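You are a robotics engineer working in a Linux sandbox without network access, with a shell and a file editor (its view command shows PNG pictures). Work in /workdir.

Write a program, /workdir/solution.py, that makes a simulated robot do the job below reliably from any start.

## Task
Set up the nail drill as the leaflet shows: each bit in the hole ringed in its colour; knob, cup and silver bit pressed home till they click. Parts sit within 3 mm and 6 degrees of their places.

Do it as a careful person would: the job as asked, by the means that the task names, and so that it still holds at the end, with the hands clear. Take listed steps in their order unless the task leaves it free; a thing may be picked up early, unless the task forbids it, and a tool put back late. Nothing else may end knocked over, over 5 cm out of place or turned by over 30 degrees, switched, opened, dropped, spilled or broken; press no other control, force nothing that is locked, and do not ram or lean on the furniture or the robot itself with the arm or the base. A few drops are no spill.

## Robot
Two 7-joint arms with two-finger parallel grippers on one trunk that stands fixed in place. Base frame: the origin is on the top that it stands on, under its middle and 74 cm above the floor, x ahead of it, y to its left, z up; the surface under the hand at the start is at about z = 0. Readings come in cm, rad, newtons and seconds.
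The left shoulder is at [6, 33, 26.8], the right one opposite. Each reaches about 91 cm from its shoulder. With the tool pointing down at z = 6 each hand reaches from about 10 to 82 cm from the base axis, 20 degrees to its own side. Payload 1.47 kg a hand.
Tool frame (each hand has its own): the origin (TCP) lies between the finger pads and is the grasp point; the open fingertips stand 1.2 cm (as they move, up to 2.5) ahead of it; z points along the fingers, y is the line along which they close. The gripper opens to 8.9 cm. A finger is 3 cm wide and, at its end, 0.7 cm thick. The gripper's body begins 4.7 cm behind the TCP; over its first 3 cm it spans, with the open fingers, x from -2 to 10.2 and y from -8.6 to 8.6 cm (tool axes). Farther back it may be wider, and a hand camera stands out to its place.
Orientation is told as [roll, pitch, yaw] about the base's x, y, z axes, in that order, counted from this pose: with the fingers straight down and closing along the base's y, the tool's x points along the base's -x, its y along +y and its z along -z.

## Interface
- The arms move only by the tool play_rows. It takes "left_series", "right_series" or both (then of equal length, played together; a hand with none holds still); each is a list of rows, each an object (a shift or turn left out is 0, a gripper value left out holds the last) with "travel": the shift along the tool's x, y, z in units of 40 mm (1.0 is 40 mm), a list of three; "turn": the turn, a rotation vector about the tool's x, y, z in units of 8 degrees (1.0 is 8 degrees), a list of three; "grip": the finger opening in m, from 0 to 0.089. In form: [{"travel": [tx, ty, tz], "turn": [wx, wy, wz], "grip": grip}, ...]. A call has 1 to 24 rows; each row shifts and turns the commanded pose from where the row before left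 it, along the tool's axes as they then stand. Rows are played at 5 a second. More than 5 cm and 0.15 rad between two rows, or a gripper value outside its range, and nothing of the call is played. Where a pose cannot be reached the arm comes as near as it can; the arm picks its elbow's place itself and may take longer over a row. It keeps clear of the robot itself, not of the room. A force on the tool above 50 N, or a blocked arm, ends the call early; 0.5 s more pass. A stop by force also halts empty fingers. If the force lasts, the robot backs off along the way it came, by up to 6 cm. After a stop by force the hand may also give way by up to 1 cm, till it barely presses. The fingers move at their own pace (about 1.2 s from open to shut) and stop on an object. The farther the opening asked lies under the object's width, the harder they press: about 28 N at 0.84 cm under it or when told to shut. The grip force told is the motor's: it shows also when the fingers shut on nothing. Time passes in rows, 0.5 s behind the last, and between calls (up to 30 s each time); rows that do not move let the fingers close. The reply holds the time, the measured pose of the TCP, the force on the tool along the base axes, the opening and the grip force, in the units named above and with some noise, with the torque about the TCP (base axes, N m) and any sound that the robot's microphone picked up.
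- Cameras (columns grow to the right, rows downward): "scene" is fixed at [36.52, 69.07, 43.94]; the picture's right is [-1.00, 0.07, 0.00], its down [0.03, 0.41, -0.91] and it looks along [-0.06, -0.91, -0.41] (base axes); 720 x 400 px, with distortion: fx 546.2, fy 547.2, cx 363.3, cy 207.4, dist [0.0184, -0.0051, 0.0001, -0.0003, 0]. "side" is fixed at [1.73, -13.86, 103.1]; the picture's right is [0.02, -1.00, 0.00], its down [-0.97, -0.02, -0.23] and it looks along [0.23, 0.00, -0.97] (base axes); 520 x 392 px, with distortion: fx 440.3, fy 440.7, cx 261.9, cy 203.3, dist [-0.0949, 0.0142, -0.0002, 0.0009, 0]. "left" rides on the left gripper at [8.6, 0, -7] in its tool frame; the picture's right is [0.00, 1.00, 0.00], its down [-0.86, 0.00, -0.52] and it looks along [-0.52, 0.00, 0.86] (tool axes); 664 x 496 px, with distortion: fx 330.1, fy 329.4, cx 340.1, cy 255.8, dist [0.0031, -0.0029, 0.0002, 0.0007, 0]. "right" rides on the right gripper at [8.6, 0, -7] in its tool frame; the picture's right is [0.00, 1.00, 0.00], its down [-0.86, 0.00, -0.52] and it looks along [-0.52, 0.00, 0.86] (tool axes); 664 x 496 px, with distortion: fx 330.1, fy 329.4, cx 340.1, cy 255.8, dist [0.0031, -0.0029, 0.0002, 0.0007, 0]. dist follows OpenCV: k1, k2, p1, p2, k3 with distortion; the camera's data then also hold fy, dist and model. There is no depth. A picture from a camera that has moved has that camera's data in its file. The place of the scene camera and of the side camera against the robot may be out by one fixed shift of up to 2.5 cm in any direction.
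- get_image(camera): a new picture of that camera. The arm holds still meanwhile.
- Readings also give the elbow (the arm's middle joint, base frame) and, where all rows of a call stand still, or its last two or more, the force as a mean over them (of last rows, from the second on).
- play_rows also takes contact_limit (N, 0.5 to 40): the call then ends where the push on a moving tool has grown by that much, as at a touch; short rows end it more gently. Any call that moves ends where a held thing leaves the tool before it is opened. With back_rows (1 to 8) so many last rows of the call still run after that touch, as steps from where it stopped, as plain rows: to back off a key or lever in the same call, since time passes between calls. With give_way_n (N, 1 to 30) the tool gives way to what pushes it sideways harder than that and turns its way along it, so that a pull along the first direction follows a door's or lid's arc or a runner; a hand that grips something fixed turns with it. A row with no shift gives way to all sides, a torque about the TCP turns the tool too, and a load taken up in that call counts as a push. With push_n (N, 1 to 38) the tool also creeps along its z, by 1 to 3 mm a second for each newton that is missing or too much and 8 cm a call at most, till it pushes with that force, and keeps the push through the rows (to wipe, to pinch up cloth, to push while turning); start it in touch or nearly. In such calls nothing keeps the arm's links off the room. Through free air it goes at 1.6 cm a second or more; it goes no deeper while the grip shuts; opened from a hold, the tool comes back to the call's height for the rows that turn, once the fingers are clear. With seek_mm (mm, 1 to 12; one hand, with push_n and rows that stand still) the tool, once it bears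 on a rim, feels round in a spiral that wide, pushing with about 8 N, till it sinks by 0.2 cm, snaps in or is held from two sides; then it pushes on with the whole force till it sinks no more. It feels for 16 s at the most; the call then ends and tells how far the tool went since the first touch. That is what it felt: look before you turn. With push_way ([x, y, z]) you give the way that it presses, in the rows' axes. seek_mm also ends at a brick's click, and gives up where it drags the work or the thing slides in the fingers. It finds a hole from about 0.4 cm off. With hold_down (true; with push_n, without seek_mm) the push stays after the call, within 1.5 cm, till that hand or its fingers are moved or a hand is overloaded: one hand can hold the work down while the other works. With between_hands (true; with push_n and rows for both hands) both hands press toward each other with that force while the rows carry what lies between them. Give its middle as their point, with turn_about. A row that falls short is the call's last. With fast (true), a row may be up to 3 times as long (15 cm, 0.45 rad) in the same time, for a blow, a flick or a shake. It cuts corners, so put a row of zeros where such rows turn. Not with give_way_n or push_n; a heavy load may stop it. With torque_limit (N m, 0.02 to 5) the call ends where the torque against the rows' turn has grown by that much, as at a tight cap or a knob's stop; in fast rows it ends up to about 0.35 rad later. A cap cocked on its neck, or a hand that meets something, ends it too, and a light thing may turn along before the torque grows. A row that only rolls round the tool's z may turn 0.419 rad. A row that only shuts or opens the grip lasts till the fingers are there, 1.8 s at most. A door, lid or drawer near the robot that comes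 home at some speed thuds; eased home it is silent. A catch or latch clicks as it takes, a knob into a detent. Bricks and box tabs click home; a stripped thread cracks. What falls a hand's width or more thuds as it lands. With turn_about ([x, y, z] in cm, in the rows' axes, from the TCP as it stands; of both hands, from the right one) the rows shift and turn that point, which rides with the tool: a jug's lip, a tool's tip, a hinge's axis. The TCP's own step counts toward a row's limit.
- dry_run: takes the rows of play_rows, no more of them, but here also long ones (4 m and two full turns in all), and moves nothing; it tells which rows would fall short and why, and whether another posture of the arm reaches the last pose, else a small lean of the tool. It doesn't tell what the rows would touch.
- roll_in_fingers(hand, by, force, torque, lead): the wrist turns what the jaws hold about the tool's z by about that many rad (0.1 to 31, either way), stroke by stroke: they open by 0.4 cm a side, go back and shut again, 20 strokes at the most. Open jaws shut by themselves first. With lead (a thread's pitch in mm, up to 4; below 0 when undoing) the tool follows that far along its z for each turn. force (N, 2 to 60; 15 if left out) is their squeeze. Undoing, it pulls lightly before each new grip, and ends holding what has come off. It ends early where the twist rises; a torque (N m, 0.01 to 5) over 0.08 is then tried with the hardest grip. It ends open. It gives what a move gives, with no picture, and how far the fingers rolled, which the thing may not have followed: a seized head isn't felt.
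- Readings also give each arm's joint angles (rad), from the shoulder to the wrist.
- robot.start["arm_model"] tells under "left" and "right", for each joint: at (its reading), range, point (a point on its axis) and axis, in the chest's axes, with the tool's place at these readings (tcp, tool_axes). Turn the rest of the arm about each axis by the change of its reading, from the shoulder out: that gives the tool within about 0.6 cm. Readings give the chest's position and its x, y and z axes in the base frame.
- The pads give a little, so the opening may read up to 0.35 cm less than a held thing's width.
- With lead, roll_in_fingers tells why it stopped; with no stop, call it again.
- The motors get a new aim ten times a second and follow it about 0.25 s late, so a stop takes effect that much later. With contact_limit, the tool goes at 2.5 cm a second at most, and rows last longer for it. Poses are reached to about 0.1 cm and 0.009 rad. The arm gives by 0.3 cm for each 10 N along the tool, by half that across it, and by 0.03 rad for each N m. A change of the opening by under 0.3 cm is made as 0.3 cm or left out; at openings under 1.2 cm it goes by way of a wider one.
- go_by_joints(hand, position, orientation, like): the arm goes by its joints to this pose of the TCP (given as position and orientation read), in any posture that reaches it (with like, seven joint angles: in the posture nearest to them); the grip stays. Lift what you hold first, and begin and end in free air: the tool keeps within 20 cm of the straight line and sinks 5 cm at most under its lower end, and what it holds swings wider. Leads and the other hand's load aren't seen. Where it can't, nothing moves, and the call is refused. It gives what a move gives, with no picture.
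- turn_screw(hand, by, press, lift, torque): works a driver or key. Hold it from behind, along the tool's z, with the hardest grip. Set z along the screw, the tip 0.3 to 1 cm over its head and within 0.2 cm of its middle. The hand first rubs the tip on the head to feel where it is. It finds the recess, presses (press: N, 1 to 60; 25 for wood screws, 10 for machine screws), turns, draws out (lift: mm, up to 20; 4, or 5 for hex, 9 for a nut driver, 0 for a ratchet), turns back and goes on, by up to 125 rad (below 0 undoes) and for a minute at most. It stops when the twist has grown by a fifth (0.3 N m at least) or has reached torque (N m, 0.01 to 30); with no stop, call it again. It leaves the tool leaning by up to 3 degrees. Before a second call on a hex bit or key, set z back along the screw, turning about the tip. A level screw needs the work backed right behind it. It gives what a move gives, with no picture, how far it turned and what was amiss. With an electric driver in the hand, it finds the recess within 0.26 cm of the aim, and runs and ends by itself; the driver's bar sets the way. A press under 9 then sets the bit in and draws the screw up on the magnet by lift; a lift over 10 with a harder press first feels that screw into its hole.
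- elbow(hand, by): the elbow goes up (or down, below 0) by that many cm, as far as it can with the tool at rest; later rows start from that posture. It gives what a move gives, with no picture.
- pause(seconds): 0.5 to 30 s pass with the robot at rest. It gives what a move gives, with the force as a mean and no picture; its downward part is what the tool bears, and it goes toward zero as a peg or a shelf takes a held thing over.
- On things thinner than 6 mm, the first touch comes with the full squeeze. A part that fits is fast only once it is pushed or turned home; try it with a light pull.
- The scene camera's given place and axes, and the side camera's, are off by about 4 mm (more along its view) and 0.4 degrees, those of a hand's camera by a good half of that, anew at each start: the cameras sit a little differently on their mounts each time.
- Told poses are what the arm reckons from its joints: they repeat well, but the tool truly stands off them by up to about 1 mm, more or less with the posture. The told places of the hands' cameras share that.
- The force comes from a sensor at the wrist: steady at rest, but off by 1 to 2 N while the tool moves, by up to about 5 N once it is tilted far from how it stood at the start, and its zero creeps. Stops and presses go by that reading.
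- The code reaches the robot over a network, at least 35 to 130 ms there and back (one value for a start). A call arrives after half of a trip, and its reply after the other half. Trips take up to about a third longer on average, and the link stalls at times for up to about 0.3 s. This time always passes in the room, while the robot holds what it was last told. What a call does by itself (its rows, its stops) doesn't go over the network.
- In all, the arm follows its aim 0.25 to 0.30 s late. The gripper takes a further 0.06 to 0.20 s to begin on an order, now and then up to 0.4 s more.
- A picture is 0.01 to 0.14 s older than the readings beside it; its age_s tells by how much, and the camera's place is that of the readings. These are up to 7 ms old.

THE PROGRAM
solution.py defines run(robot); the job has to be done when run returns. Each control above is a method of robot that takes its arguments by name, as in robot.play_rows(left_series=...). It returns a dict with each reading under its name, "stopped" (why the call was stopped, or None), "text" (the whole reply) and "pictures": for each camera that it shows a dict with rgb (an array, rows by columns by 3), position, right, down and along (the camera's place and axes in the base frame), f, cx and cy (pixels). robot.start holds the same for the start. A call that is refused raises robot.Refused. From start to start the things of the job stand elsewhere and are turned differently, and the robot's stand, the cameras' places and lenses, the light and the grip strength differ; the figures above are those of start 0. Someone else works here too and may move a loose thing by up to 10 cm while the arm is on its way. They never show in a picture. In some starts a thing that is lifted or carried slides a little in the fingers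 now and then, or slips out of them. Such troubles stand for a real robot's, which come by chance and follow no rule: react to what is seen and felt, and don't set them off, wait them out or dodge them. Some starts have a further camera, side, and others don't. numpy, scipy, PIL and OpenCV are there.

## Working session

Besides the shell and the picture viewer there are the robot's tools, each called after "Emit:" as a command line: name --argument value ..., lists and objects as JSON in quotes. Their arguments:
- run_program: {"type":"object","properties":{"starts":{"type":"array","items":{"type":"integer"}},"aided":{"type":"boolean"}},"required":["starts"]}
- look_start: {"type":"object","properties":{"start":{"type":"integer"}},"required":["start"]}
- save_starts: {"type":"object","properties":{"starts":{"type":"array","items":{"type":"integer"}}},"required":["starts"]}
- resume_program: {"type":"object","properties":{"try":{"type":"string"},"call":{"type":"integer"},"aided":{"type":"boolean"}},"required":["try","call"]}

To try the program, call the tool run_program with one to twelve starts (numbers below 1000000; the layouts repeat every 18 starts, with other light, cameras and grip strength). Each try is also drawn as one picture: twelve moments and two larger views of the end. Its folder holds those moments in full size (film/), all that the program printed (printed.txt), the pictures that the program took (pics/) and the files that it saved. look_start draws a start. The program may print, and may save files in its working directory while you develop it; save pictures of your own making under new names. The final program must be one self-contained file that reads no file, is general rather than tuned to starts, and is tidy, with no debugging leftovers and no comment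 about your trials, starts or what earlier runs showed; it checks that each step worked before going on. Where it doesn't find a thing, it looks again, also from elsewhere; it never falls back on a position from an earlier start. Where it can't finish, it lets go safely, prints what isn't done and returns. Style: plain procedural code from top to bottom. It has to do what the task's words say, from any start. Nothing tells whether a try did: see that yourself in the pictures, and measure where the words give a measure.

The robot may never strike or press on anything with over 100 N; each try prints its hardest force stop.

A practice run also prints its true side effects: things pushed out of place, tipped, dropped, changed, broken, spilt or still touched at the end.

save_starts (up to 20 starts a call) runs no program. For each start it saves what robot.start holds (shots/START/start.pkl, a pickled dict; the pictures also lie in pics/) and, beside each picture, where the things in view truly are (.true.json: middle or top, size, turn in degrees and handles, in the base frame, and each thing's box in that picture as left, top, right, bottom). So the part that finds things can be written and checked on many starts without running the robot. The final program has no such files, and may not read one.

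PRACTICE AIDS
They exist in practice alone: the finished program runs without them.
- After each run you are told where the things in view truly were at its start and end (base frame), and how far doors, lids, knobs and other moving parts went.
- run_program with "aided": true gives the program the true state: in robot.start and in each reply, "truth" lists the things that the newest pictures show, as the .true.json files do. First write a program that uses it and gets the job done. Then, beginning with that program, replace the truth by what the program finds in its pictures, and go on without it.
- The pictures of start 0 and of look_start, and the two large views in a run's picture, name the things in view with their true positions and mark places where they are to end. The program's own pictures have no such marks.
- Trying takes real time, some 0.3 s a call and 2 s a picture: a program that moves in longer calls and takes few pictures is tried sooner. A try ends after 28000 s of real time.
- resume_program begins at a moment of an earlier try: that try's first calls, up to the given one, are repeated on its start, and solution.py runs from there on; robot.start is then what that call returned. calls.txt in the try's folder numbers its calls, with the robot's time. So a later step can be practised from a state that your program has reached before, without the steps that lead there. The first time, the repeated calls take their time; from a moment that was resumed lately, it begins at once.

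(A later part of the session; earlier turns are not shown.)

```bash
cd /workdir && ls && ls dev && wc -l dev/p*.py && cat dev/build.sh dev/ed.py
```

```text
dev
mont.py
pics
runs
shots
solution.py
start0
summ.py
v
ba.py
base.py
build.sh
cache_24.pkl
cache_25.pkl
cache_26.pkl
cache_27.pkl
cache_28.pkl
cache_29.pkl
cache_31.pkl
e1.py
e2.py
e3.py
e4.py
e5.py
e6.py
ed.py
env.py
fake.py
ks.py
lg.sh
log.py
mont.py
p1_kin.py
p2_models.py
p3_plan.py
p4_cam.py
p5_fit.py
p6_find.py
p7_survey.py
p8_work.py
p9_job.py
prof.py
rect.py
refusals.pkl
res.sh
seg.sh
t1.py
t10.py
t11.py
t12.py
t13.py
t14.py
t15.py
t16.py
t17.py
t18.py
t19.py
t2.py
t20.py
t21.py
t22.py
t23.py
t24.py
t25.py
t26.py
t27.py
t28.py
t29.py
t3.py
t30.py
t4.py
t5.py
t6.py
t7.py
t8.py
t9.py
t_ik.py
vw.py
x1.py
   186 dev/p1_kin.py
   173 dev/p2_models.py
   290 dev/p3_plan.py
   103 dev/p4_cam.py
   117 dev/p5_fit.py
   277 dev/p6_find.py
   205 dev/p7_survey.py
   139 dev/p8_work.py
   442 dev/p9_job.py
    63 dev/prof.py
  1995 total
#!/bin/bash
cd /workdir; cat dev/p[0-9]_*.py dev/log.py $1 > solution.py; python -m pyflakes solution.py 2>/dev/null; python -c "import ast;ast.parse(open('solution.py').read())"
def sub(f,a,b,c=1):
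    f='/workdir/dev/'+f if not f.startswith('/') else f
    s=open(f).read(); assert a in s,(f,a); assert c!=1 or s.count(a)==1,('many',f,a); open(f,'w').write(s.replace(a,b))
def cut(f,a,b,new):
    """replace from the start of a up to the start of b"""
    f='/workdir/dev/'+f if not f.startswith('/') else f; s=open(f).read(); i=s.index(a); j=s.index(b,i+1) if b else len(s); open(f,'w').write(s[:i]+new+s[j:])
```

```bash
cd /workdir && cat dev/p1_kin.py dev/p2_models.py
```

```text
"""Sets up the nail drill station as its leaflet shows. Lengths are in cm, angles in rad."""
import cv2
import numpy as np
from scipy import ndimage
from scipy.optimize import linear_sum_assignment
from scipy.spatial.transform import Rotation

HANDS = ("left", "right")
SIDE = {"left": 1, "right": -1}
X, Y, Z = np.eye(3)
TOOL_DOWN = np.diag([-1.0, 1.0, -1.0])
OPEN = 8.9
W = {}


# ---------------------------------------------------------------- geometry

def unit(v):
    return v / np.linalg.norm(v, axis=-1, keepdims=True)


def rot(vector):
    return Rotation.from_rotvec(vector).as_matrix()


def frame(place=(0, 0, 0), turn=(0, 0, 0)):
    """A pose from a place and a rotation vector or matrix."""
    pose = np.eye(4)
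    pose[:3, :3] = rot(turn) if np.ndim(turn) == 1 else turn
    pose[:3, 3] = place
    return pose


def axis_frame(place, axis):
    """A pose whose z is the axis and whose y is level."""
    z = unit(np.asarray(axis, float))
    y = unit(np.cross(Z, z)) if abs(z[2]) < 0.999 else unit(np.cross(z, X))
    return frame(place, np.column_stack([np.cross(y, z), y, z]))


def inv(pose):
    return np.linalg.inv(pose)


def apply(pose, points):
    return np.asarray(points, float) @ np.swapaxes(pose[..., :3, :3], -1, -2) + (
        pose[:3, 3] if pose.ndim == 2 else pose[:, None, :3, 3])


def shifted(pose, shift):
    pose = pose.copy()
    pose[..., :3, 3] += shift
    return pose


def turn_between(a, b):
    return Rotation.from_matrix(b[..., :3, :3] @ np.swapaxes(a[..., :3, :3], -1, -2)).as_rotvec()


def between(a, b, share):
    return frame(a[:3, 3] + share * (b[:3, 3] - a[:3, 3]), rot(share * turn_between(a, b)) @ a[:3, :3])


def yaw_of(pose):
    return np.arctan2(pose[1, 0], pose[0, 0])


def wrap(angle):
    return (angle + np.pi) % (2 * np.pi) - np.pi


# ---------------------------------------------------------------- the arms

# Balls that cover the upright right arm: link, place from the shoulder, radius.
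ARM_BALLS = np.array([
    (1, 0, 0, -7, 5), (1, 0, 0, 0, 5), (1, 0, 4, 0, 5),
    (2, 0, 8, 0, 5), (2, 0, 8, 7, 5), (2, 0, 8, 13, 5), (2, 0, 4, 13, 5), (2, 0, 0, 14, 5),
    (3, 0, 0, 19, 4.8), (3, 2, 0, 24, 4.8), (3, 5.2, 0, 29.3, 5), (3, 5.2, -3, 29.3, 5),
    (4, 5.2, -7, 29.3, 4.8), (4, 1.5, -7, 34, 4.8), (4, -2.5, -6, 39, 4.8), (4, -2.5, -1, 40, 4.8),
    (4, -2.5, 0, 45, 4.6), (5, -2.5, 0, 50, 4.4), (5, -2.5, -4, 54, 3.8), (5, -2.5, -6.5, 59, 3.6),
    (5, -2.5, -6, 63.5, 4.2), (6, -2.5, 0, 63.5, 4.6), (6, -6.5, 0, 63.5, 4.6), (6, -10.1, 0, 61, 4.4),
    (6, -10.1, 0, 65, 4.4), (6, -10.1, 0, 69, 4.4)])
# Balls that cover the gripper's body and its camera, in the tool frame.
BODY_BALLS = np.array(
    [(0, 0, -16, 4.4), (0, 1.6, -12, 4), (0, -1.6, -12, 4)]
    + [(0, y, -8, 3.2) for y in (-2.7, 0, 2.7)] + [(0, y, -6.2, 1.9) for y in (-3.6, 0, 3.6)]
    + [(-4.4, y, z, 1.9) for y in (-1, 1) for z in (-9, -12)]
    + [(8.6, 0, -7, 2.0), (9.6, 0, -8.6, 2.0), (6.5, 0, -9.5, 1.1), (4.6, 0, -10.7, 1.1)])


def fingertip(width):
    """How far the fingertips stand ahead of the TCP at an opening."""
    return np.sqrt(30.25 - (width / 2 - 0.9) ** 2) - 2.98


def finger_poses(width):
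    """The two fingers in the tool frame: the origin at the pad's tip, y along the finger and z outward."""
    return [frame((0.07, side * width / 2, fingertip(width) - 0.12), np.column_stack([-side * X, Z, side * Y]))
            for side in (-1, 1)]


def hand_balls(width):
    """Balls that cover the hand at an opening, in the tool frame; the fingers come last."""
    tip, y = fingertip(width), width / 2
    finger = [(x, y + 0.33, tip - z, 0.33) for x in (-1.25, -0.62, 0, 0.62, 1.25) for z in (0.33, 1.0, 1.8, 2.7, 3.6)]
    finger += [(x, y + 0.85, tip - z, 0.5) for x in (-0.4, 0.4) for z in (1.3, 2.2, 3.2)]
    finger += [(x, y + 1.2, tip - 4.8, 0.9) for x in (-0.7, 0.7)]
    finger += [(0, y + 2.8, tip - 6.0, 1.2), (0, 5.0 + 0.42 * width * (1 - width / 33), tip - 7.4, 1.3)]
    finger = np.array(finger)
    return np.vstack([BODY_BALLS, finger, finger * (1, -1, 1, 1)])


def link_poses(hand, q):
    """How each link stands against the upright arm, for many postures at once."""
    arm = W["arm"][hand]
    q = np.atleast_2d(q)
    step = np.tile(np.eye(4), (len(q), 7, 1, 1))
    step[..., :3, :3] += np.sin(q)[..., None, None] * arm["k"] + (1 - np.cos(q))[..., None, None] * arm["kk"]
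    step[..., :3, 3] = arm["point"] - (step[..., :3, :3] @ arm["point"][..., None])[..., 0]
    for i in range(1, 7):
        step[:, i] = step[:, i - 1] @ step[:, i]
    return step


def read_arms(start):
    """Turns the told arm model back to the upright posture."""
    W["arm"] = {}
    for hand in HANDS:
        told = start["arm_model"][hand]
        axis, point = unit(np.array(told["axis"])), np.array(told["point"]) + start["chest position"]
        tool = frame(np.add(told["tcp"], start["chest position"]),
                     Rotation.from_matrix(np.transpose(told["tool_axes"])).as_matrix())
        for i in range(7):
            back = frame(point[i]) @ frame(turn=-told["at"][i] * axis[i]) @ frame(-point[i])
            axis[i + 1:], point[i + 1:] = axis[i + 1:] @ back[:3, :3].T, apply(back, point[i + 1:])
            tool = back @ tool
        k = np.array([np.cross(np.eye(3), a) for a in axis])
        W["arm"][hand] = dict(axis=axis, point=point, tool=tool, k=k, kk=k @ k, range=np.array(told["range"]).T)


def tool_poses(hand, q):
    return link_poses(hand, q)[:, 6] @ W["arm"][hand]["tool"]


def arm_balls(hand, links):
    arm = W["arm"][hand]
    centres = np.c_[ARM_BALLS[:, 1:4] * (1, arm["axis"][0, 2], 1) + arm["point"][0], np.ones(len(ARM_BALLS))]
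    return (links[:, ARM_BALLS[:, 0].astype(int) - 1] @ centres[..., None])[..., :3, 0]


def solve(hand, goals, q, rounds):
    """Damped least squares from postures q to tool poses; tells which of them arrived."""
    arm = W["arm"][hand]
    low, high = arm["range"] + [[0.06], [-0.06]]
    for step in range(rounds + 1):
        links = link_poses(hand, q)
        tool = links[:, 6] @ arm["tool"]
        miss = np.c_[goals[..., :3, 3] - tool[:, :3, 3], 20 * turn_between(tool, goals)]
        if step == rounds:
            return q, np.abs(miss).max(1) < 0.1
        axes = (links[..., :3, :3] @ arm["axis"][..., None])[..., 0]
        points = (links[..., :3, :3] @ arm["point"][..., None])[..., 0] + links[..., :3, 3]
        effect = np.concatenate([np.cross(axes, tool[:, None, :3, 3] - points), 20 * axes], 2)
        effect *= np.clip(np.minimum(q - low, high - q) / 0.3, 0.3, 1)[..., None]
        change = (effect @ np.linalg.solve(effect.transpose(0, 2, 1) @ effect + 2 * np.eye(6), miss[..., None]))[..., 0]
        change *= np.clip(np.minimum(q - low, high - q) / 0.3, 0.3, 1)
        q = np.clip(q + change / np.maximum(1, np.abs(change).max(1, keepdims=True) / 0.6), low, high)


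def first_guesses(hand, goals):
    """For each tool pose, postures with the elbow upright or leaning and the wrist either way round."""
    arm = W["arm"][hand]
    wrist = goals[:, :3, 3] - 25 * goals[:, :3, 2] - arm["point"][0]
    heading = np.arctan2(wrist[:, 1], wrist[:, 0]) * arm["axis"][0, 2]
    stretch = np.clip(np.linalg.norm(wrist, axis=1) / 64, 0.2, 0.98)
    bend = 2 * np.arccos(stretch) + 0.3
    lift = np.pi / 2 - np.arcsin(unit(wrist)[:, 2]) - np.arccos(stretch)
    guesses = []
    for lean, flip in ((0, 0), (0.8, 0), (-0.8, 0), (0, 1.7), (0, -1.7), (0.8, -1.7), (-0.8, 1.7)):
        q = np.zeros((len(goals), 7))
        q[:, 0], q[:, 1], q[:, 2], q[:, 3], q[:, 4] = heading - lean, lift, lean, bend, flip
        q[:, 5] = np.pi - bend - lift
        rest = turn_between(tool_poses(hand, q), goals)
        q[:, 6] = np.sum(rest * goals[:, :3, 2], 1) * arm["axis"][6, 2]
        guesses.append(np.clip(q, *(arm["range"] + [[0.2], [-0.2]])))
    return np.stack(guesses, 1)


# ---------------------------------------------------------------- the things

# A thing is made of pieces. A piece is a profile of (radius, height, colour of the band that ends there),
# swept round a rectangular core; it stands as it does in the finished set-up, with its foot at the origin.

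def piece(profile, core=(0, 0), at=(0, 0, 0), turn=(0, 0, 0), solid=True):
    return dict(profile=profile, core=np.array(core, float), place=frame(at, turn), solid=solid)


def box(length, width, height, rounding, colour, top=None, **where):
    core = (length / 2 - rounding, width / 2 - rounding)
    profile = [(-min(core), 0, ""), (rounding, 0, colour), (rounding, height, colour), (-min(core), height, top or colour)]
    return piece(profile, core, **where)


def mark(at, bands, core=(0, 0)):
    """Flat bands on a top: the radius at which each begins and its colour."""
    ends = [radius for radius, _ in bands[1:]] + [-min(core)]
    profile = [(bands[0][0] + 0.1, 0, ""), (bands[0][0], 0, "")]
    return piece(profile + [(end, 0, colour) for end, (_, colour) in zip(ends, bands)], core, at, solid=False)


def turned(colour, *outline):
    """A solid of revolution from radii and heights."""
    return piece([(0, outline[0][1], "")] + [(r, z, colour) for r, z in outline] + [(0, outline[-1][1], colour)])


def bit(colour, *head):
    return [turned("steel", (0.09, 0), (0.15, 0.08), (0.15, head[0][1])), turned(colour, *head)]


def sleeve(colour):
    return [piece([(0, 0, ""), (0.53, 0, "hollow")]
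                  + [(r, z, colour) for r, z in ((0.65, 0), (0.65, 1.58), (0.57, 1.77), (0.38, 1.88), (0, 1.9))])]


BASE_TOP, BLOCK_TOP = 5.0, 2.0
RECESS, SHAFT, WELL, BRUSH_HOLE = (-3.8, 2.0), (8.55, -3.9), (8.55, 2.4), (-10.0, -4.0)
HOLES = [(x, y) for y in (1.5, -1.5) for x in (-5.8, -2.9, 0.0)]
PEGS = [(x, y) for y in (1.5, -1.5) for x in (2.9, 5.8)]
RACK_SLOTS, RACK_TOP, RACK_DEPTH = [-11.2 + 3.2 * i for i in range(8)], 2.0, 1.4
LEAN = np.radians(32)

SHAPES = {
    "finger": [box(2.92, 3.6, 0.2, 0.27, "dark", at=(0, -1.9, 0)), box(3.15, 3.8, 0.49, 0.33, "dark", at=(0, -1.9, 0.2)),
               box(1.55, 4.5, 0.69, 0.55, "dark", at=(0, -3.04, 0.69))],
    "base": [box(25, 13, BASE_TOP, 0.65, "shade", "white"),
             mark((-0.8, -3.9, BASE_TOP), [(0.01, "dark")], (5.48, 1.48)),
             mark((*RECESS, BASE_TOP), [(0.1, "shade")], (7.48, 2.48)),
             mark((*WELL, BASE_TOP), [(1.85, "shade")]), mark((*BRUSH_HOLE, BASE_TOP), [(0.65, "dark")]),
             piece([(0.3, 0, ""), (0.3, 1.0, ""), (0, 1.0, "")], at=(*SHAFT, BASE_TOP))],
    "leaflet": [box(42, 31, 0.4, 0.05, "print", at=(0, 8.3, 13.1), turn=X * (np.pi / 2 - LEAN)),
                box(42, 10, 7, 0.05, "", at=(0, 9.5, 0)), box(42, 5, 16, 0.05, "", at=(0, 13.5, 0)),
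                box(42, 19, 1, 0.05, "", at=(0, 10, 0))],
    "rack": [box(26, 4.4, RACK_TOP, 0.3, "wood")] + [mark((x, 0, RACK_TOP), [(0.31, "funnel")]) for x in RACK_SLOTS[1:-1]],
    "rest": [box(8, 4, 0.6, 0.1, "grey")]
            + [box(1.1, 3.2, 1.35, 0.05, "", at=(x, 0, 0)) for x in (-3.2, 3.2)],
    "block": [box(15, 5, BLOCK_TOP, 0.3, "slate")]
             + [mark((x, y, BLOCK_TOP), [(0.755, "ring"), (0.333, "hole")]) for x, y in HOLES]
             + [piece([(0.51, 0, ""), (0.51, 1.08, "slate"), (0.36, 1.4, "slate"), (0, 1.4, "grey")], at=(x, y, BLOCK_TOP))
                for x, y in PEGS],
    "hood": [box(15.7, 5.7, 5.5, 0.1, "clear")],
    "green bit": bit("green", (0.4, 2.63), (0.5, 2.8), (0.5, 3.7), (0.42, 4.15), (0.27, 4.5), (0.08, 4.7)),
    "yellow bit": bit("yellow", (0.45, 2.6), (0.5, 2.72), (0.5, 4.28), (0.43, 4.4)),
    "pink bit": bit("pink", (0.41, 2.63), (0.45, 2.8), (0.45, 3.35), (0.22, 4.22), (0.1, 4.3)),
    "white bit": bit("shade", (0.28, 2.63), (0.36, 2.85), (0.4, 3.42), (0.31, 3.9), (0.07, 4.4)),
    "blue bit": bit("blue", *[(0.55 * np.sin(a), 3.15 - 0.55 * np.cos(a)) for a in np.linspace(0.28, 3.0, 10)]),
    "red bit": bit("red", (0.55, 2.6), (0.6, 2.72), (0.6, 3.6), (0.55, 3.7)),
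    "silver bit": bit("steel", (0.3, 2.63), (0.35, 2.75), (0.35, 4.0), (0.28, 4.1)),
    "brush": [turned("magenta", (0.53, 0), (0.6, 0.17), (0.6, 4.58), (0.5, 4.72)), turned("brass", (0.48, 4.72), (0.57, 6.2))],
    "purple sleeve": sleeve("purple"),
    "orange sleeve": sleeve("orange"),
    "knob": [piece([(0, 0, ""), (1.38, 0, "knurl"), (1.38, 1.3, "knurl"), (1.35, 1.5, "rose"), (1.2, 1.65, "rose"),
                    (0, 1.7, "rose")])],
    "cup": [piece([(0, 0, ""), (1.72, 0, "dark"), (1.8, 0.08, "rim"), (1.8, 0.36, "rim"), (1.8, 4.27, "dark"),
                   (1.65, 4.4, "dark"), (1.25, 4.4, "dark"), (0, 4.4, "hole")])],
    "handpiece": [turned("rose", (1.1, 0), (1.2, 0.12), (1.2, 7.8)),
                  piece([(1.2, 7.8, ""), (1.13, 9.0, "dark"), (0.92, 10.35, "dark"), (0.9, 10.4, "")]),
                  piece([(0.86, 10.4, ""), (0.72, 11.88, "steel"), (0.66, 12, "steel"), (0.29, 12, "steel"),
                         (0.175, 11.88, "funnel"), (0, 11.88, "hole")])],
}

# The colour by which each thing is looked for.
KEYS = {"base": "white", "leaflet": "print", "rack": "wood", "rest": "grey", "block": "slate", "hood": "clear",
        "white bit": "shade", "silver bit": "steel", "brush": "magenta", "knob": "rose", "cup": "dark", "handpiece": "rose"}
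KEYS.update({name: name.split()[0] for name in SHAPES if name not in KEYS})
# The ways in which each thing can rest: its tilt in degrees, and its height over the top; first as it is laid out.
RESTS = {name: [(0, 0)] for name in SHAPES}
RESTS.update({name: [(84, 0)] for name in SHAPES if name.endswith("bit")})
RESTS.update({"red bit": [(90, 0), (81, 0)], "blue bit": [(82.5, 0)], "brush": [(90, 0)], "cup": [(90, 0), (0, 0)],
              "handpiece": [(90, 0.6), (90, 0)], "purple sleeve": [(0, 0), (90, 0)], "orange sleeve": [(0, 0), (90, 0)]})
BENEATH = {"handpiece": ("rest",)}
# How far a thing on a level top may be off its first estimate: three shifts and three turns.
ON_TOP = (1, 1, 0.02, 0, 0, 0.3)
IN_HOLE = (0.2, 0.2, 0.03, 0.06, 0.06, 0)
RACKED = ["green bit", "yellow bit", "pink bit", "brush", "red bit", "blue bit", "white bit", "silver bit"]


def outline(core, radius, step):
    """Points round a rounded rectangle: their share of the core and their outward direction."""
    share, outward = [], []
    corners = np.array([(1, 1), (-1, 1), (-1, -1), (1, -1), (1, 1)])
    arc = 8 if radius > 0.45 else 4 if radius > 0.12 else 1
    for k in range(4):
        angles = np.pi / 2 * (k + np.arange(arc + 1) / arc)
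        straight = int(np.ceil(2 * core[k % 2] / step))
        share += [corners[k]] * arc + list(np.linspace(corners[k], corners[k + 1], straight, endpoint=False))
        outward += [(np.cos(a), np.sin(a)) for a in list(angles[:-1]) + [angles[-1]] * straight]
    return np.array(share, float), np.array(outward)


def mesh(part):
    """The faces of a piece and those of its edges that can show in a picture."""
    core, profile = part["core"], part["profile"]
    radius = max(r for r, _, _ in profile)
    step = np.clip((core.max() + radius) / 7, 0.22, 2.0)
    rings, colours = [profile[0][:2]], []
    for (r0, z0, _), (r1, z1, colour) in zip(profile, profile[1:]):
        count = int(np.hypot(r1 - r0, z1 - z0) / step + 0.999)
        rings += list(np.linspace((r0, z0), (r1, z1), count + 1)[1:])
        colours += [colour] * count
    r, z = np.array(rings).T[..., None, None]
    share, outward = outline(core, radius, step)
    flat = share * np.maximum(core + np.minimum(r, 0), 0) + outward * np.maximum(r, 0)
    corner = apply(part["place"], np.concatenate([flat, z + 0 * flat[..., :1]], -1))
    after = np.roll(corner, -1, 1)
    centre = (corner[1:] + corner[:-1] + after[1:] + after[:-1]) / 4
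    area = np.linalg.norm(np.cross(after[1:] - corner[:-1], corner[1:] - after[:-1]), axis=-1) / 2
    side = unit(outward + np.roll(outward, -1, 0)) * np.diff(z, axis=0)
    normal = unit(np.concatenate([side, -np.diff(r, axis=0) + 0 * side[..., :1]], -1)) @ part["place"][:3, :3].T
    colour = np.broadcast_to(np.array(colours)[:, None], area.shape)
    face = np.arange(area.size).reshape(area.shape)
    start = np.vstack([corner[1:-1].reshape(-1, 3), after[:-1].reshape(-1, 3)])
    end = np.vstack([after[1:-1].reshape(-1, 3), after[1:].reshape(-1, 3)])
    one, two = np.r_[face[:-1].ravel(), face.ravel()], np.r_[face[1:].ravel(), np.roll(face, -1, 1).ravel()]
    centre, normal, colour = centre.reshape(-1, 3), normal.reshape(-1, 3), colour.ravel()
    bend = np.sum(normal[one] * normal[two], 1)
    drawn = (colour[one] != "") | (colour[two] != "")
    sharp = (colour[one] != colour[two]) | (bend < 0.6)
    keep = drawn & (sharp | (bend < 0.9999)) & (np.linalg.norm(end - start, axis=1) > 0.01)
    return dict(centre=centre, normal=normal, colour=colour, area=area.ravel(), edge=(start + end)[keep] / 2,
                along=(end - start)[keep], one=normal[one[keep]], two=normal[two[keep]], sharp=sharp[keep],
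                outer=np.full(keep.sum(), part["solid"]))


def kind(name):
    return name.rstrip(" 12")


def model(name):
    """The pieces of a thing joined, with the boxes that hold them and a few points on its skin."""
    models = W.setdefault("models", {})
    if kind(name) not in models:
        parts = SHAPES[kind(name)]
        meshes = [mesh(part) for part in parts]
        joined = {key: np.concatenate([one[key] for one in meshes]) for key in meshes[0]}
        joined["bulk"], owners = [], []
        for part in parts:
            radii, heights = np.array([band[:2] for band in part["profile"]]).T
            owners.append(len(joined["bulk"]) if part["solid"] else 0)
            if part["solid"]:
                size = (*(2 * (part["core"] + radii.max())), np.ptp(heights))
                joined["bulk"].append((part["place"] @ frame(Z * heights.min()), size, radii.max()))
        joined["slabs"] = [slab(*bulk) for bulk in joined["bulk"]]
        joined["edge owner"] = np.repeat(owners, [len(one["edge"]) for one in meshes])
        joined["face owner"] = np.repeat(owners, [len(one["centre"]) for one in meshes])
        joined["skin"] = joined["edge"][np.linspace(0, len(joined["edge"]) - 1, 80).astype(int)]
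        joined["middle"] = (joined["centre"].min(0) + joined["centre"].max(0)) / 2
        joined["reach"] = np.linalg.norm(joined["edge"] - joined["middle"], axis=1).max()
        models[kind(name)] = joined
    return models[kind(name)]
```

```bash
cd /workdir && cat dev/p3_plan.py
```

```text
# ---------------------------------------------------------------- what is in the way

def slab(pose, size, rounding=0.0):
    """A box with rounded upright edges that stands on the pose's origin."""
    half = np.array(size, float) / 2
    return np.r_[inv(pose @ frame(half * Z))[:3].ravel(), half, rounding]


def post(foot, head, radius):
    axis = np.subtract(head, foot)
    return slab(axis_frame(foot, axis), (2 * radius, 2 * radius, np.linalg.norm(axis)), radius)


TRUNK = [post((-0.7, 0, 0), (-0.7, 0, 5.2), 5.4), post((-0.7, 0, 5), (-0.7, 0, 7), 4.2),
         slab(frame((-2.2, 0, 6.8)), (19.6, 5.6, 3.8), 0.5), post((-0.5, 0, 9), (-17, 0, 70), 2.2),
         post((-6.2, 0, 30), (-17, 0, 70), 5),
         slab(frame((-15, 0, 64)), (20, 26, 22), 3)]
TRUNK += [part for y in (-33, 33) for part in (
    post((6, y, 0), (6, y, 1.4), 6.5), post((6, y, 0), (6, y, 17), 4.8), slab(frame((-1, y, 0)), (6, 6, 8)))]


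def gaps(points, slabs):
    """The distance from each point to the nearest slab."""
    slabs = np.array(slabs, np.float32)
    flat = points.reshape(-1, 3).astype(np.float32)
    x, y, z = (np.abs(flat @ slabs[:, 4 * i:4 * i + 3].T + slabs[:, 4 * i + 3]) - slabs[:, 12 + i] for i in range(3))
    x, y = x + slabs[:, 15], y + slabs[:, 15]
    side = np.sqrt(np.maximum(x, 0) ** 2 + np.maximum(y, 0) ** 2) + np.minimum(np.maximum(x, y), 0) - slabs[:, 15]
    gap = np.sqrt(np.maximum(side, 0) ** 2 + np.maximum(z, 0) ** 2) + np.minimum(np.maximum(side, z), 0)
    return gap.min(1).reshape(points.shape[:-1])


def obstacles(skip=()):
    """The trunk, the wall and the things that are known, as slabs."""
    slabs = TRUNK + W["walls"]
    for name, pose in list(W["at"].items()) + [(name, W["tool"][hand] @ grip) for hand, (name, grip) in W["held"].items()]:
        if name not in skip:
            slabs += slabs_of(name, pose)
    return slabs


def hand_slabs(tool, width):
    """A hand with its fingers and its camera, as slabs."""
    slabs = [slab(tool @ frame((0, 0, -21)), (7, 12, 16.4), 3), slab(tool @ frame((-4.4, 0, -14)), (3.8, 6, 7), 1),
             slab(tool @ frame((9, 0, -10.8)), (5, 4, 5.8), 1), slab(tool @ frame((5, 0, -11.7)), (5, 2.2, 3.2), 1)]
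    for finger in finger_poses(width):
        joints = apply(tool @ finger, [(0, -4.2, 0.9), (0, -6, 2.8), (0, -7.6, 5 - 0.08 * width - 0.013 * width ** 2)])
        slabs += slabs_of("finger", tool @ finger) + [post(joints[0], joints[1], 1.4), post(joints[1], joints[2], 1.5)]
    return slabs


def occluders(skip=()):
    """What can hide a thing from a camera."""
    return TRUNK + [one for name, pose in W["at"].items() if name not in skip for one in slabs_of(name, pose)]


def other_hand(hand):
    return HANDS[1 - HANDS.index(hand)]


def robot_balls(hand, q):
    """Centres and radii of the balls that cover an arm with its open hand."""
    links = link_poses(hand, q)
    balls = np.vstack([BODY_BALLS, [(0, y, z, 2.6) for y in (-5.5, 5.5) for z in (-4.5, -0.5)]])
    centres = np.concatenate([arm_balls(hand, links), apply(links[:, 6] @ W["arm"][hand]["tool"], balls[:, :3])], 1)
    return centres, np.r_[ARM_BALLS[:, 4], balls[:, 3]]


def ball_gaps(centres, radii, others, other_radii):
    apart = np.sum(centres ** 2, -1)[..., None] + np.sum(others ** 2, -1)[..., None, :]
    apart -= 2 * centres @ np.swapaxes(others, -1, -2)
    return (np.sqrt(np.maximum(apart, 0)) - radii[:, None] - other_radii).min((-1, -2))


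def arm_room(hand, q, slabs, other=None):
    """The least gap of the arm's links to things, to the other arm and to its own hand."""
    centres, radii = robot_balls(hand, q)
    link = np.r_[ARM_BALLS[:, 0], np.full(len(radii) - len(ARM_BALLS), 7)]
    moving, near, far = (link > 2) & (link < 7), link < 4, link > 5
    room = (np.minimum(gaps(centres[:, moving], slabs), centres[:, moving, 2]) - radii[moving]).min(1)
    room = np.minimum(room, ball_gaps(centres[:, far], radii[far], centres[:, near], radii[near]))
    others, other_radii = robot_balls(other_hand(hand), W["q"][other_hand(hand)] if other is None else other)
    return np.minimum(room, ball_gaps(centres, radii, others.reshape(-1, 3), np.tile(other_radii, len(others))) - 2)


def hand_gaps(tools, width, slabs):
    """The least gaps of the gripper's body and of the fingers at many tool poses."""
    balls = hand_balls(width)
    slabs = np.array(slabs)
    near = [gaps(tools[:, :3, 3], [one]).min() < 24 for one in slabs]
    centres = apply(tools, balls[:, :3])
    gap = np.minimum(gaps(centres, slabs[near]) if any(near) else 9, centres[..., 2] + 0.15) - balls[:, 3]
    return gap[:, :len(BODY_BALLS)].min(1), gap[:, len(BODY_BALLS):].min(1)


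def free_room(hand, q, slabs):
    """The least gap of the arm, the hand and its load."""
    tools = tool_poses(hand, q)
    room = np.minimum(arm_room(hand, q, slabs) - 1, np.minimum(*hand_gaps(tools, W["width"][hand], slabs)))
    if W["held"].get(hand):
        name, grip = W["held"][hand]
        points = apply(tools @ grip, model(name)["skin"])
        room = np.minimum(room, np.minimum(gaps(points, slabs), points[..., 2]).min(1) - 0.5)
    return room


# ---------------------------------------------------------------- planning

def hand_costs(paths, width, slabs):
    """How cramped the hand is along each path of tool poses; infinite where it does not fit."""
    ends = paths[:, -2:]
    nearly = shifted(ends[:, 1], 1.5 * unit(ends[:, 0, :3, 3] - ends[:, 1, :3, 3] + 1e-9))
    halfway = shifted(ends[:, 1], (ends[:, 0, :3, 3] - ends[:, 1, :3, 3]) / 2)
    tools = np.concatenate([paths, nearly[:, None], halfway[:, None]], 1)
    body, fingers = (gap.reshape(len(paths), -1) for gap in hand_gaps(tools.reshape(-1, 4, 4), width, slabs))
    start = np.minimum(body[:, 0], fingers[:, 0])
    body, fingers = body.min(1), fingers.min(1)
    cost = np.clip(1 - body / 2.5, 0, 1) ** 2 * 3 + np.clip(1 - fingers / 0.5, 0, 1) ** 2 * 3
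    return np.where((body > 0.4) & (fingers > 0.05) & (start > 1.2), cost + np.clip(3 - start, 0, 3) / 2, np.inf)


def postures(hand, paths, slabs, other=None):
    """For each path of tool poses, the cost of the best posture that follows it, and that posture at its start."""
    low, high = W["arm"][hand]["range"]
    guesses = first_guesses(hand, paths[:, -1])
    guesses = np.concatenate([guesses, np.tile(W["q"][hand], (len(paths), 1, 1))], 1)
    count = guesses.shape[1]
    q, index = guesses.reshape(-1, 7), np.arange(len(paths) * count)
    cost = np.zeros(len(q))
    for step in range(paths.shape[1]):
        before = q
        q, arrived = solve(hand, paths[index // count, -1 - step], q, 7 if step else 16)
        arrived &= (np.abs(q - before).max(1) < 0.9) | (step == 0)
        q, index, cost = q[arrived], index[arrived], cost[arrived]
        if not len(q):
            break
        room = arm_room(hand, q, slabs, other)
        strain = np.sum(np.clip(1 - np.minimum(q - low, high - q) / 0.4, 0, 1) ** 2, 1) * 3
        strain += np.clip(1 - room / 5, 0, 1) ** 2 * 4 + 0.25 * np.abs(q[:, 2]) + 0.15 * np.abs(q[:, 4])
        strain += np.clip(0.95 - q[:, 3], 0, 1) * 3 + np.clip(0.35 - np.abs(q[:, 5]), 0, 1) * 4
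        fits = (room > 1.0) & (q[:, 3] > 0.5)
        q, index, cost = q[fits], index[fits], np.maximum(cost, strain)[fits]
        if not len(q):
            break
    costs, found = np.full(len(paths) * count, np.inf), np.zeros((len(paths) * count, 7))
    costs[index], found[index] = cost + 0.06 * np.linalg.norm(q - W["q"][hand], axis=1), q
    best = costs.reshape(-1, count).argmin(1) + count * np.arange(len(paths))
    return costs[best], found[best]


def sweep(a, b):
    return np.linspace(a, b, 2 + int(np.abs(b - a).sum() / 0.07))


def route(hand, goal):
    """Postures that lead to the goal through free air, or None; a tree of free moves grows from either end."""
    start, slabs, dice = W["q"][hand], obstacles(W["held"].get(hand, ())[:1]), W["dice"]
    ends = np.array([start, goal])
    end_room = free_room(hand, ends, slabs) - 0.3
    refused = np.reshape(W["refused"][hand], (-1, 7))
    berth = np.minimum(0.6, 0.9 * np.linalg.norm(ends[:, None] - refused, axis=2).min(0))

    def advance(a, b):
        steps = sweep(a, b)
        for first in range(0, len(steps), 30):
            q = steps[first:first + 30]
            need = np.minimum(2.5, (end_room + 4 * np.linalg.norm(q[:, None] - ends, axis=2)).min(1))
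            shunned = (np.linalg.norm(q[:, None] - refused, axis=2) < berth).any(1)
            tight = np.flatnonzero((free_room(hand, q, slabs) < need) | shunned)
            if len(tight):
                return steps[int(0.7 * max(0, first + tight[0] - 1))], False
        return b, True

    def grow(tree, aim):
        way = min(tree, key=lambda way: np.linalg.norm((way[-1] - aim) * (1, 1, 0.8, 1, 0.5, 0.6, 0.3)))
        q, arrived = advance(way[-1], aim)
        if arrived or np.abs(q - way[-1]).max() > 0.04:
            tree.append(way + [q])
        return arrived

    trees = [[start]], [[goal]]
    lifts = np.array([[7 * Z, -7 * tool[:3, 2], 16 * Z] for tool in tool_poses(hand, ends)]).transpose(1, 0, 2).reshape(-1, 3)
    aims = solve(hand, shifted(tool_poses(hand, np.tile(ends, (3, 1))), lifts), np.tile(ends, (3, 1)), 8)[0]
    spread = start + dice.random((400, 1)) * (goal - start) - 0.3 * np.eye(7)[1]
    spread += dice.normal(0, np.linspace(0.2, 1, 400)[:, None], (400, 7))
    spread = np.clip(spread, *(W["arm"][hand]["range"] + [[0.15], [-0.15]]))
    aims = np.vstack([ends, aims, [W["park"].get(hand, start)] * 2, spread[(free_room(hand, spread, slabs) > 5) & (spread[:, 3] > 0.6)][:150]])
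    for count, aim in enumerate(aims):
        one, other = trees[count % 2], trees[1 - count % 2]
        grow(one, aim)
        if grow(other, one[-1][-1]):
            way, short = trees[0][-1] + trees[1][-1][-2::-1], [0]
            while short[-1] < len(way) - 1:
                skips = (i for i in range(len(way) - 1, short[-1] + 1, -1) if advance(way[short[-1]], way[i])[1])
                short.append(next(skips, short[-1] + 1))
            return [way[i] for i in short[1:]]
    return None


# ---------------------------------------------------------------- moving

class Trouble(Exception):
    """A step did not work; its text says why."""


def note(reply):
    """Takes over the readings of a reply."""
    for hand in HANDS:
        turn = Rotation.from_euler("xyz", reply[hand + "_orientation"]).as_matrix() @ TOOL_DOWN
        W["tool"][hand] = frame(reply[hand + "_position"], turn)
        W["q"][hand] = np.array(reply[hand + "_joint angles"])
        W["width"][hand] = float(np.clip(reply[hand + "_width"], 0, OPEN))
    heard = reply.get("text", "").partition("heard:")[2].partition("\n")[0]
    W["clicks"] += "snap" in heard or "click" in heard
    return reply


def rows_between(a, b, step):
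    count = int(np.ceil(max(np.linalg.norm(b[:3, 3] - a[:3, 3]) / step,
                            np.linalg.norm(turn_between(a, b)) / min(0.13, step / 12), 1)))
    rows = []
    for i in range(count):
        change = inv(between(a, b, i / count)) @ between(a, b, (i + 1) / count)
        rows.append({"travel": (change[:3, 3] / 4).tolist(),
                     "turn": (turn_between(np.eye(4), change) / np.radians(8)).tolist()})
    return rows


def play(hand, rows, **options):
    """Plays rows until they end or something stops them."""
    for first in range(0, len(rows), 24):
        reply = note(W["robot"].play_rows(**{hand + "_series": rows[first:first + 24]}, **options))
        if reply["stopped"]:
            break
    return reply


def move(hand, *legs, width=None, **options):
    """Straight moves; each leg is a tool pose and the length of its rows."""
    rows, pose = [], W["tool"][hand]
    for goal, step in legs:
        rows += rows_between(pose, goal, step)
        pose = goal
    if width is not None:
        rows[0]["grip"] = float(width) / 100
    return play(hand, rows, **options)


def set_width(hand, width):
    return play(hand, [{"grip": float(np.clip(width, 0, OPEN)) / 100}])


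def swing(hand, goal, halvings=3):
    """One move by joints, halved where the tool would stray from its straight line or the arm refuses it."""
    q = sweep(W["q"][hand], goal)
    tools = tool_poses(hand, q)
    places = tools[:, :3, 3]
    stray = np.linalg.norm(places - np.linspace(places[0], places[-1], len(q)), axis=1).max()
    if not halvings or stray < 15 and places[:, 2].min() > min(places[0, 2], places[-1, 2]) - 3:
        angles = Rotation.from_matrix(tools[-1, :3, :3] @ TOOL_DOWN).as_euler("xyz")
        try:
            reply = note(W["robot"].go_by_joints(hand=hand, position=places[-1].tolist(), orientation=angles.tolist(),
                                                 like=goal.tolist()))
            if reply["stopped"]:
                raise Trouble(f"the {hand} arm was stopped on its way: {reply['stopped']}")
            if np.abs(W["q"][hand] - goal).max() < 0.7:
                return True
            halvings = 0
        except W["robot"].Refused:
            pass
        if not halvings:
            W["refused"][hand].append(goal)
            return False
    return swing(hand, q[len(q) // 2], halvings - 1) and swing(hand, goal, halvings - 1)


def travel(hand, goal):
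    """Brings an arm through free air to a posture."""
    there = np.abs(tool_poses(hand, goal)[0] - W["tool"][hand])
    if np.abs(goal - W["q"][hand]).max() < 0.15 and there[:3, 3].max() < 0.25 and there[:3, :3].max() < 0.02:
        return
    for _ in range(4):
        way = route(hand, goal)
        if way is None:
            break
        if all(swing(hand, q) for q in way):
            return
    raise Trouble(f"the {hand} arm has no free way")
```

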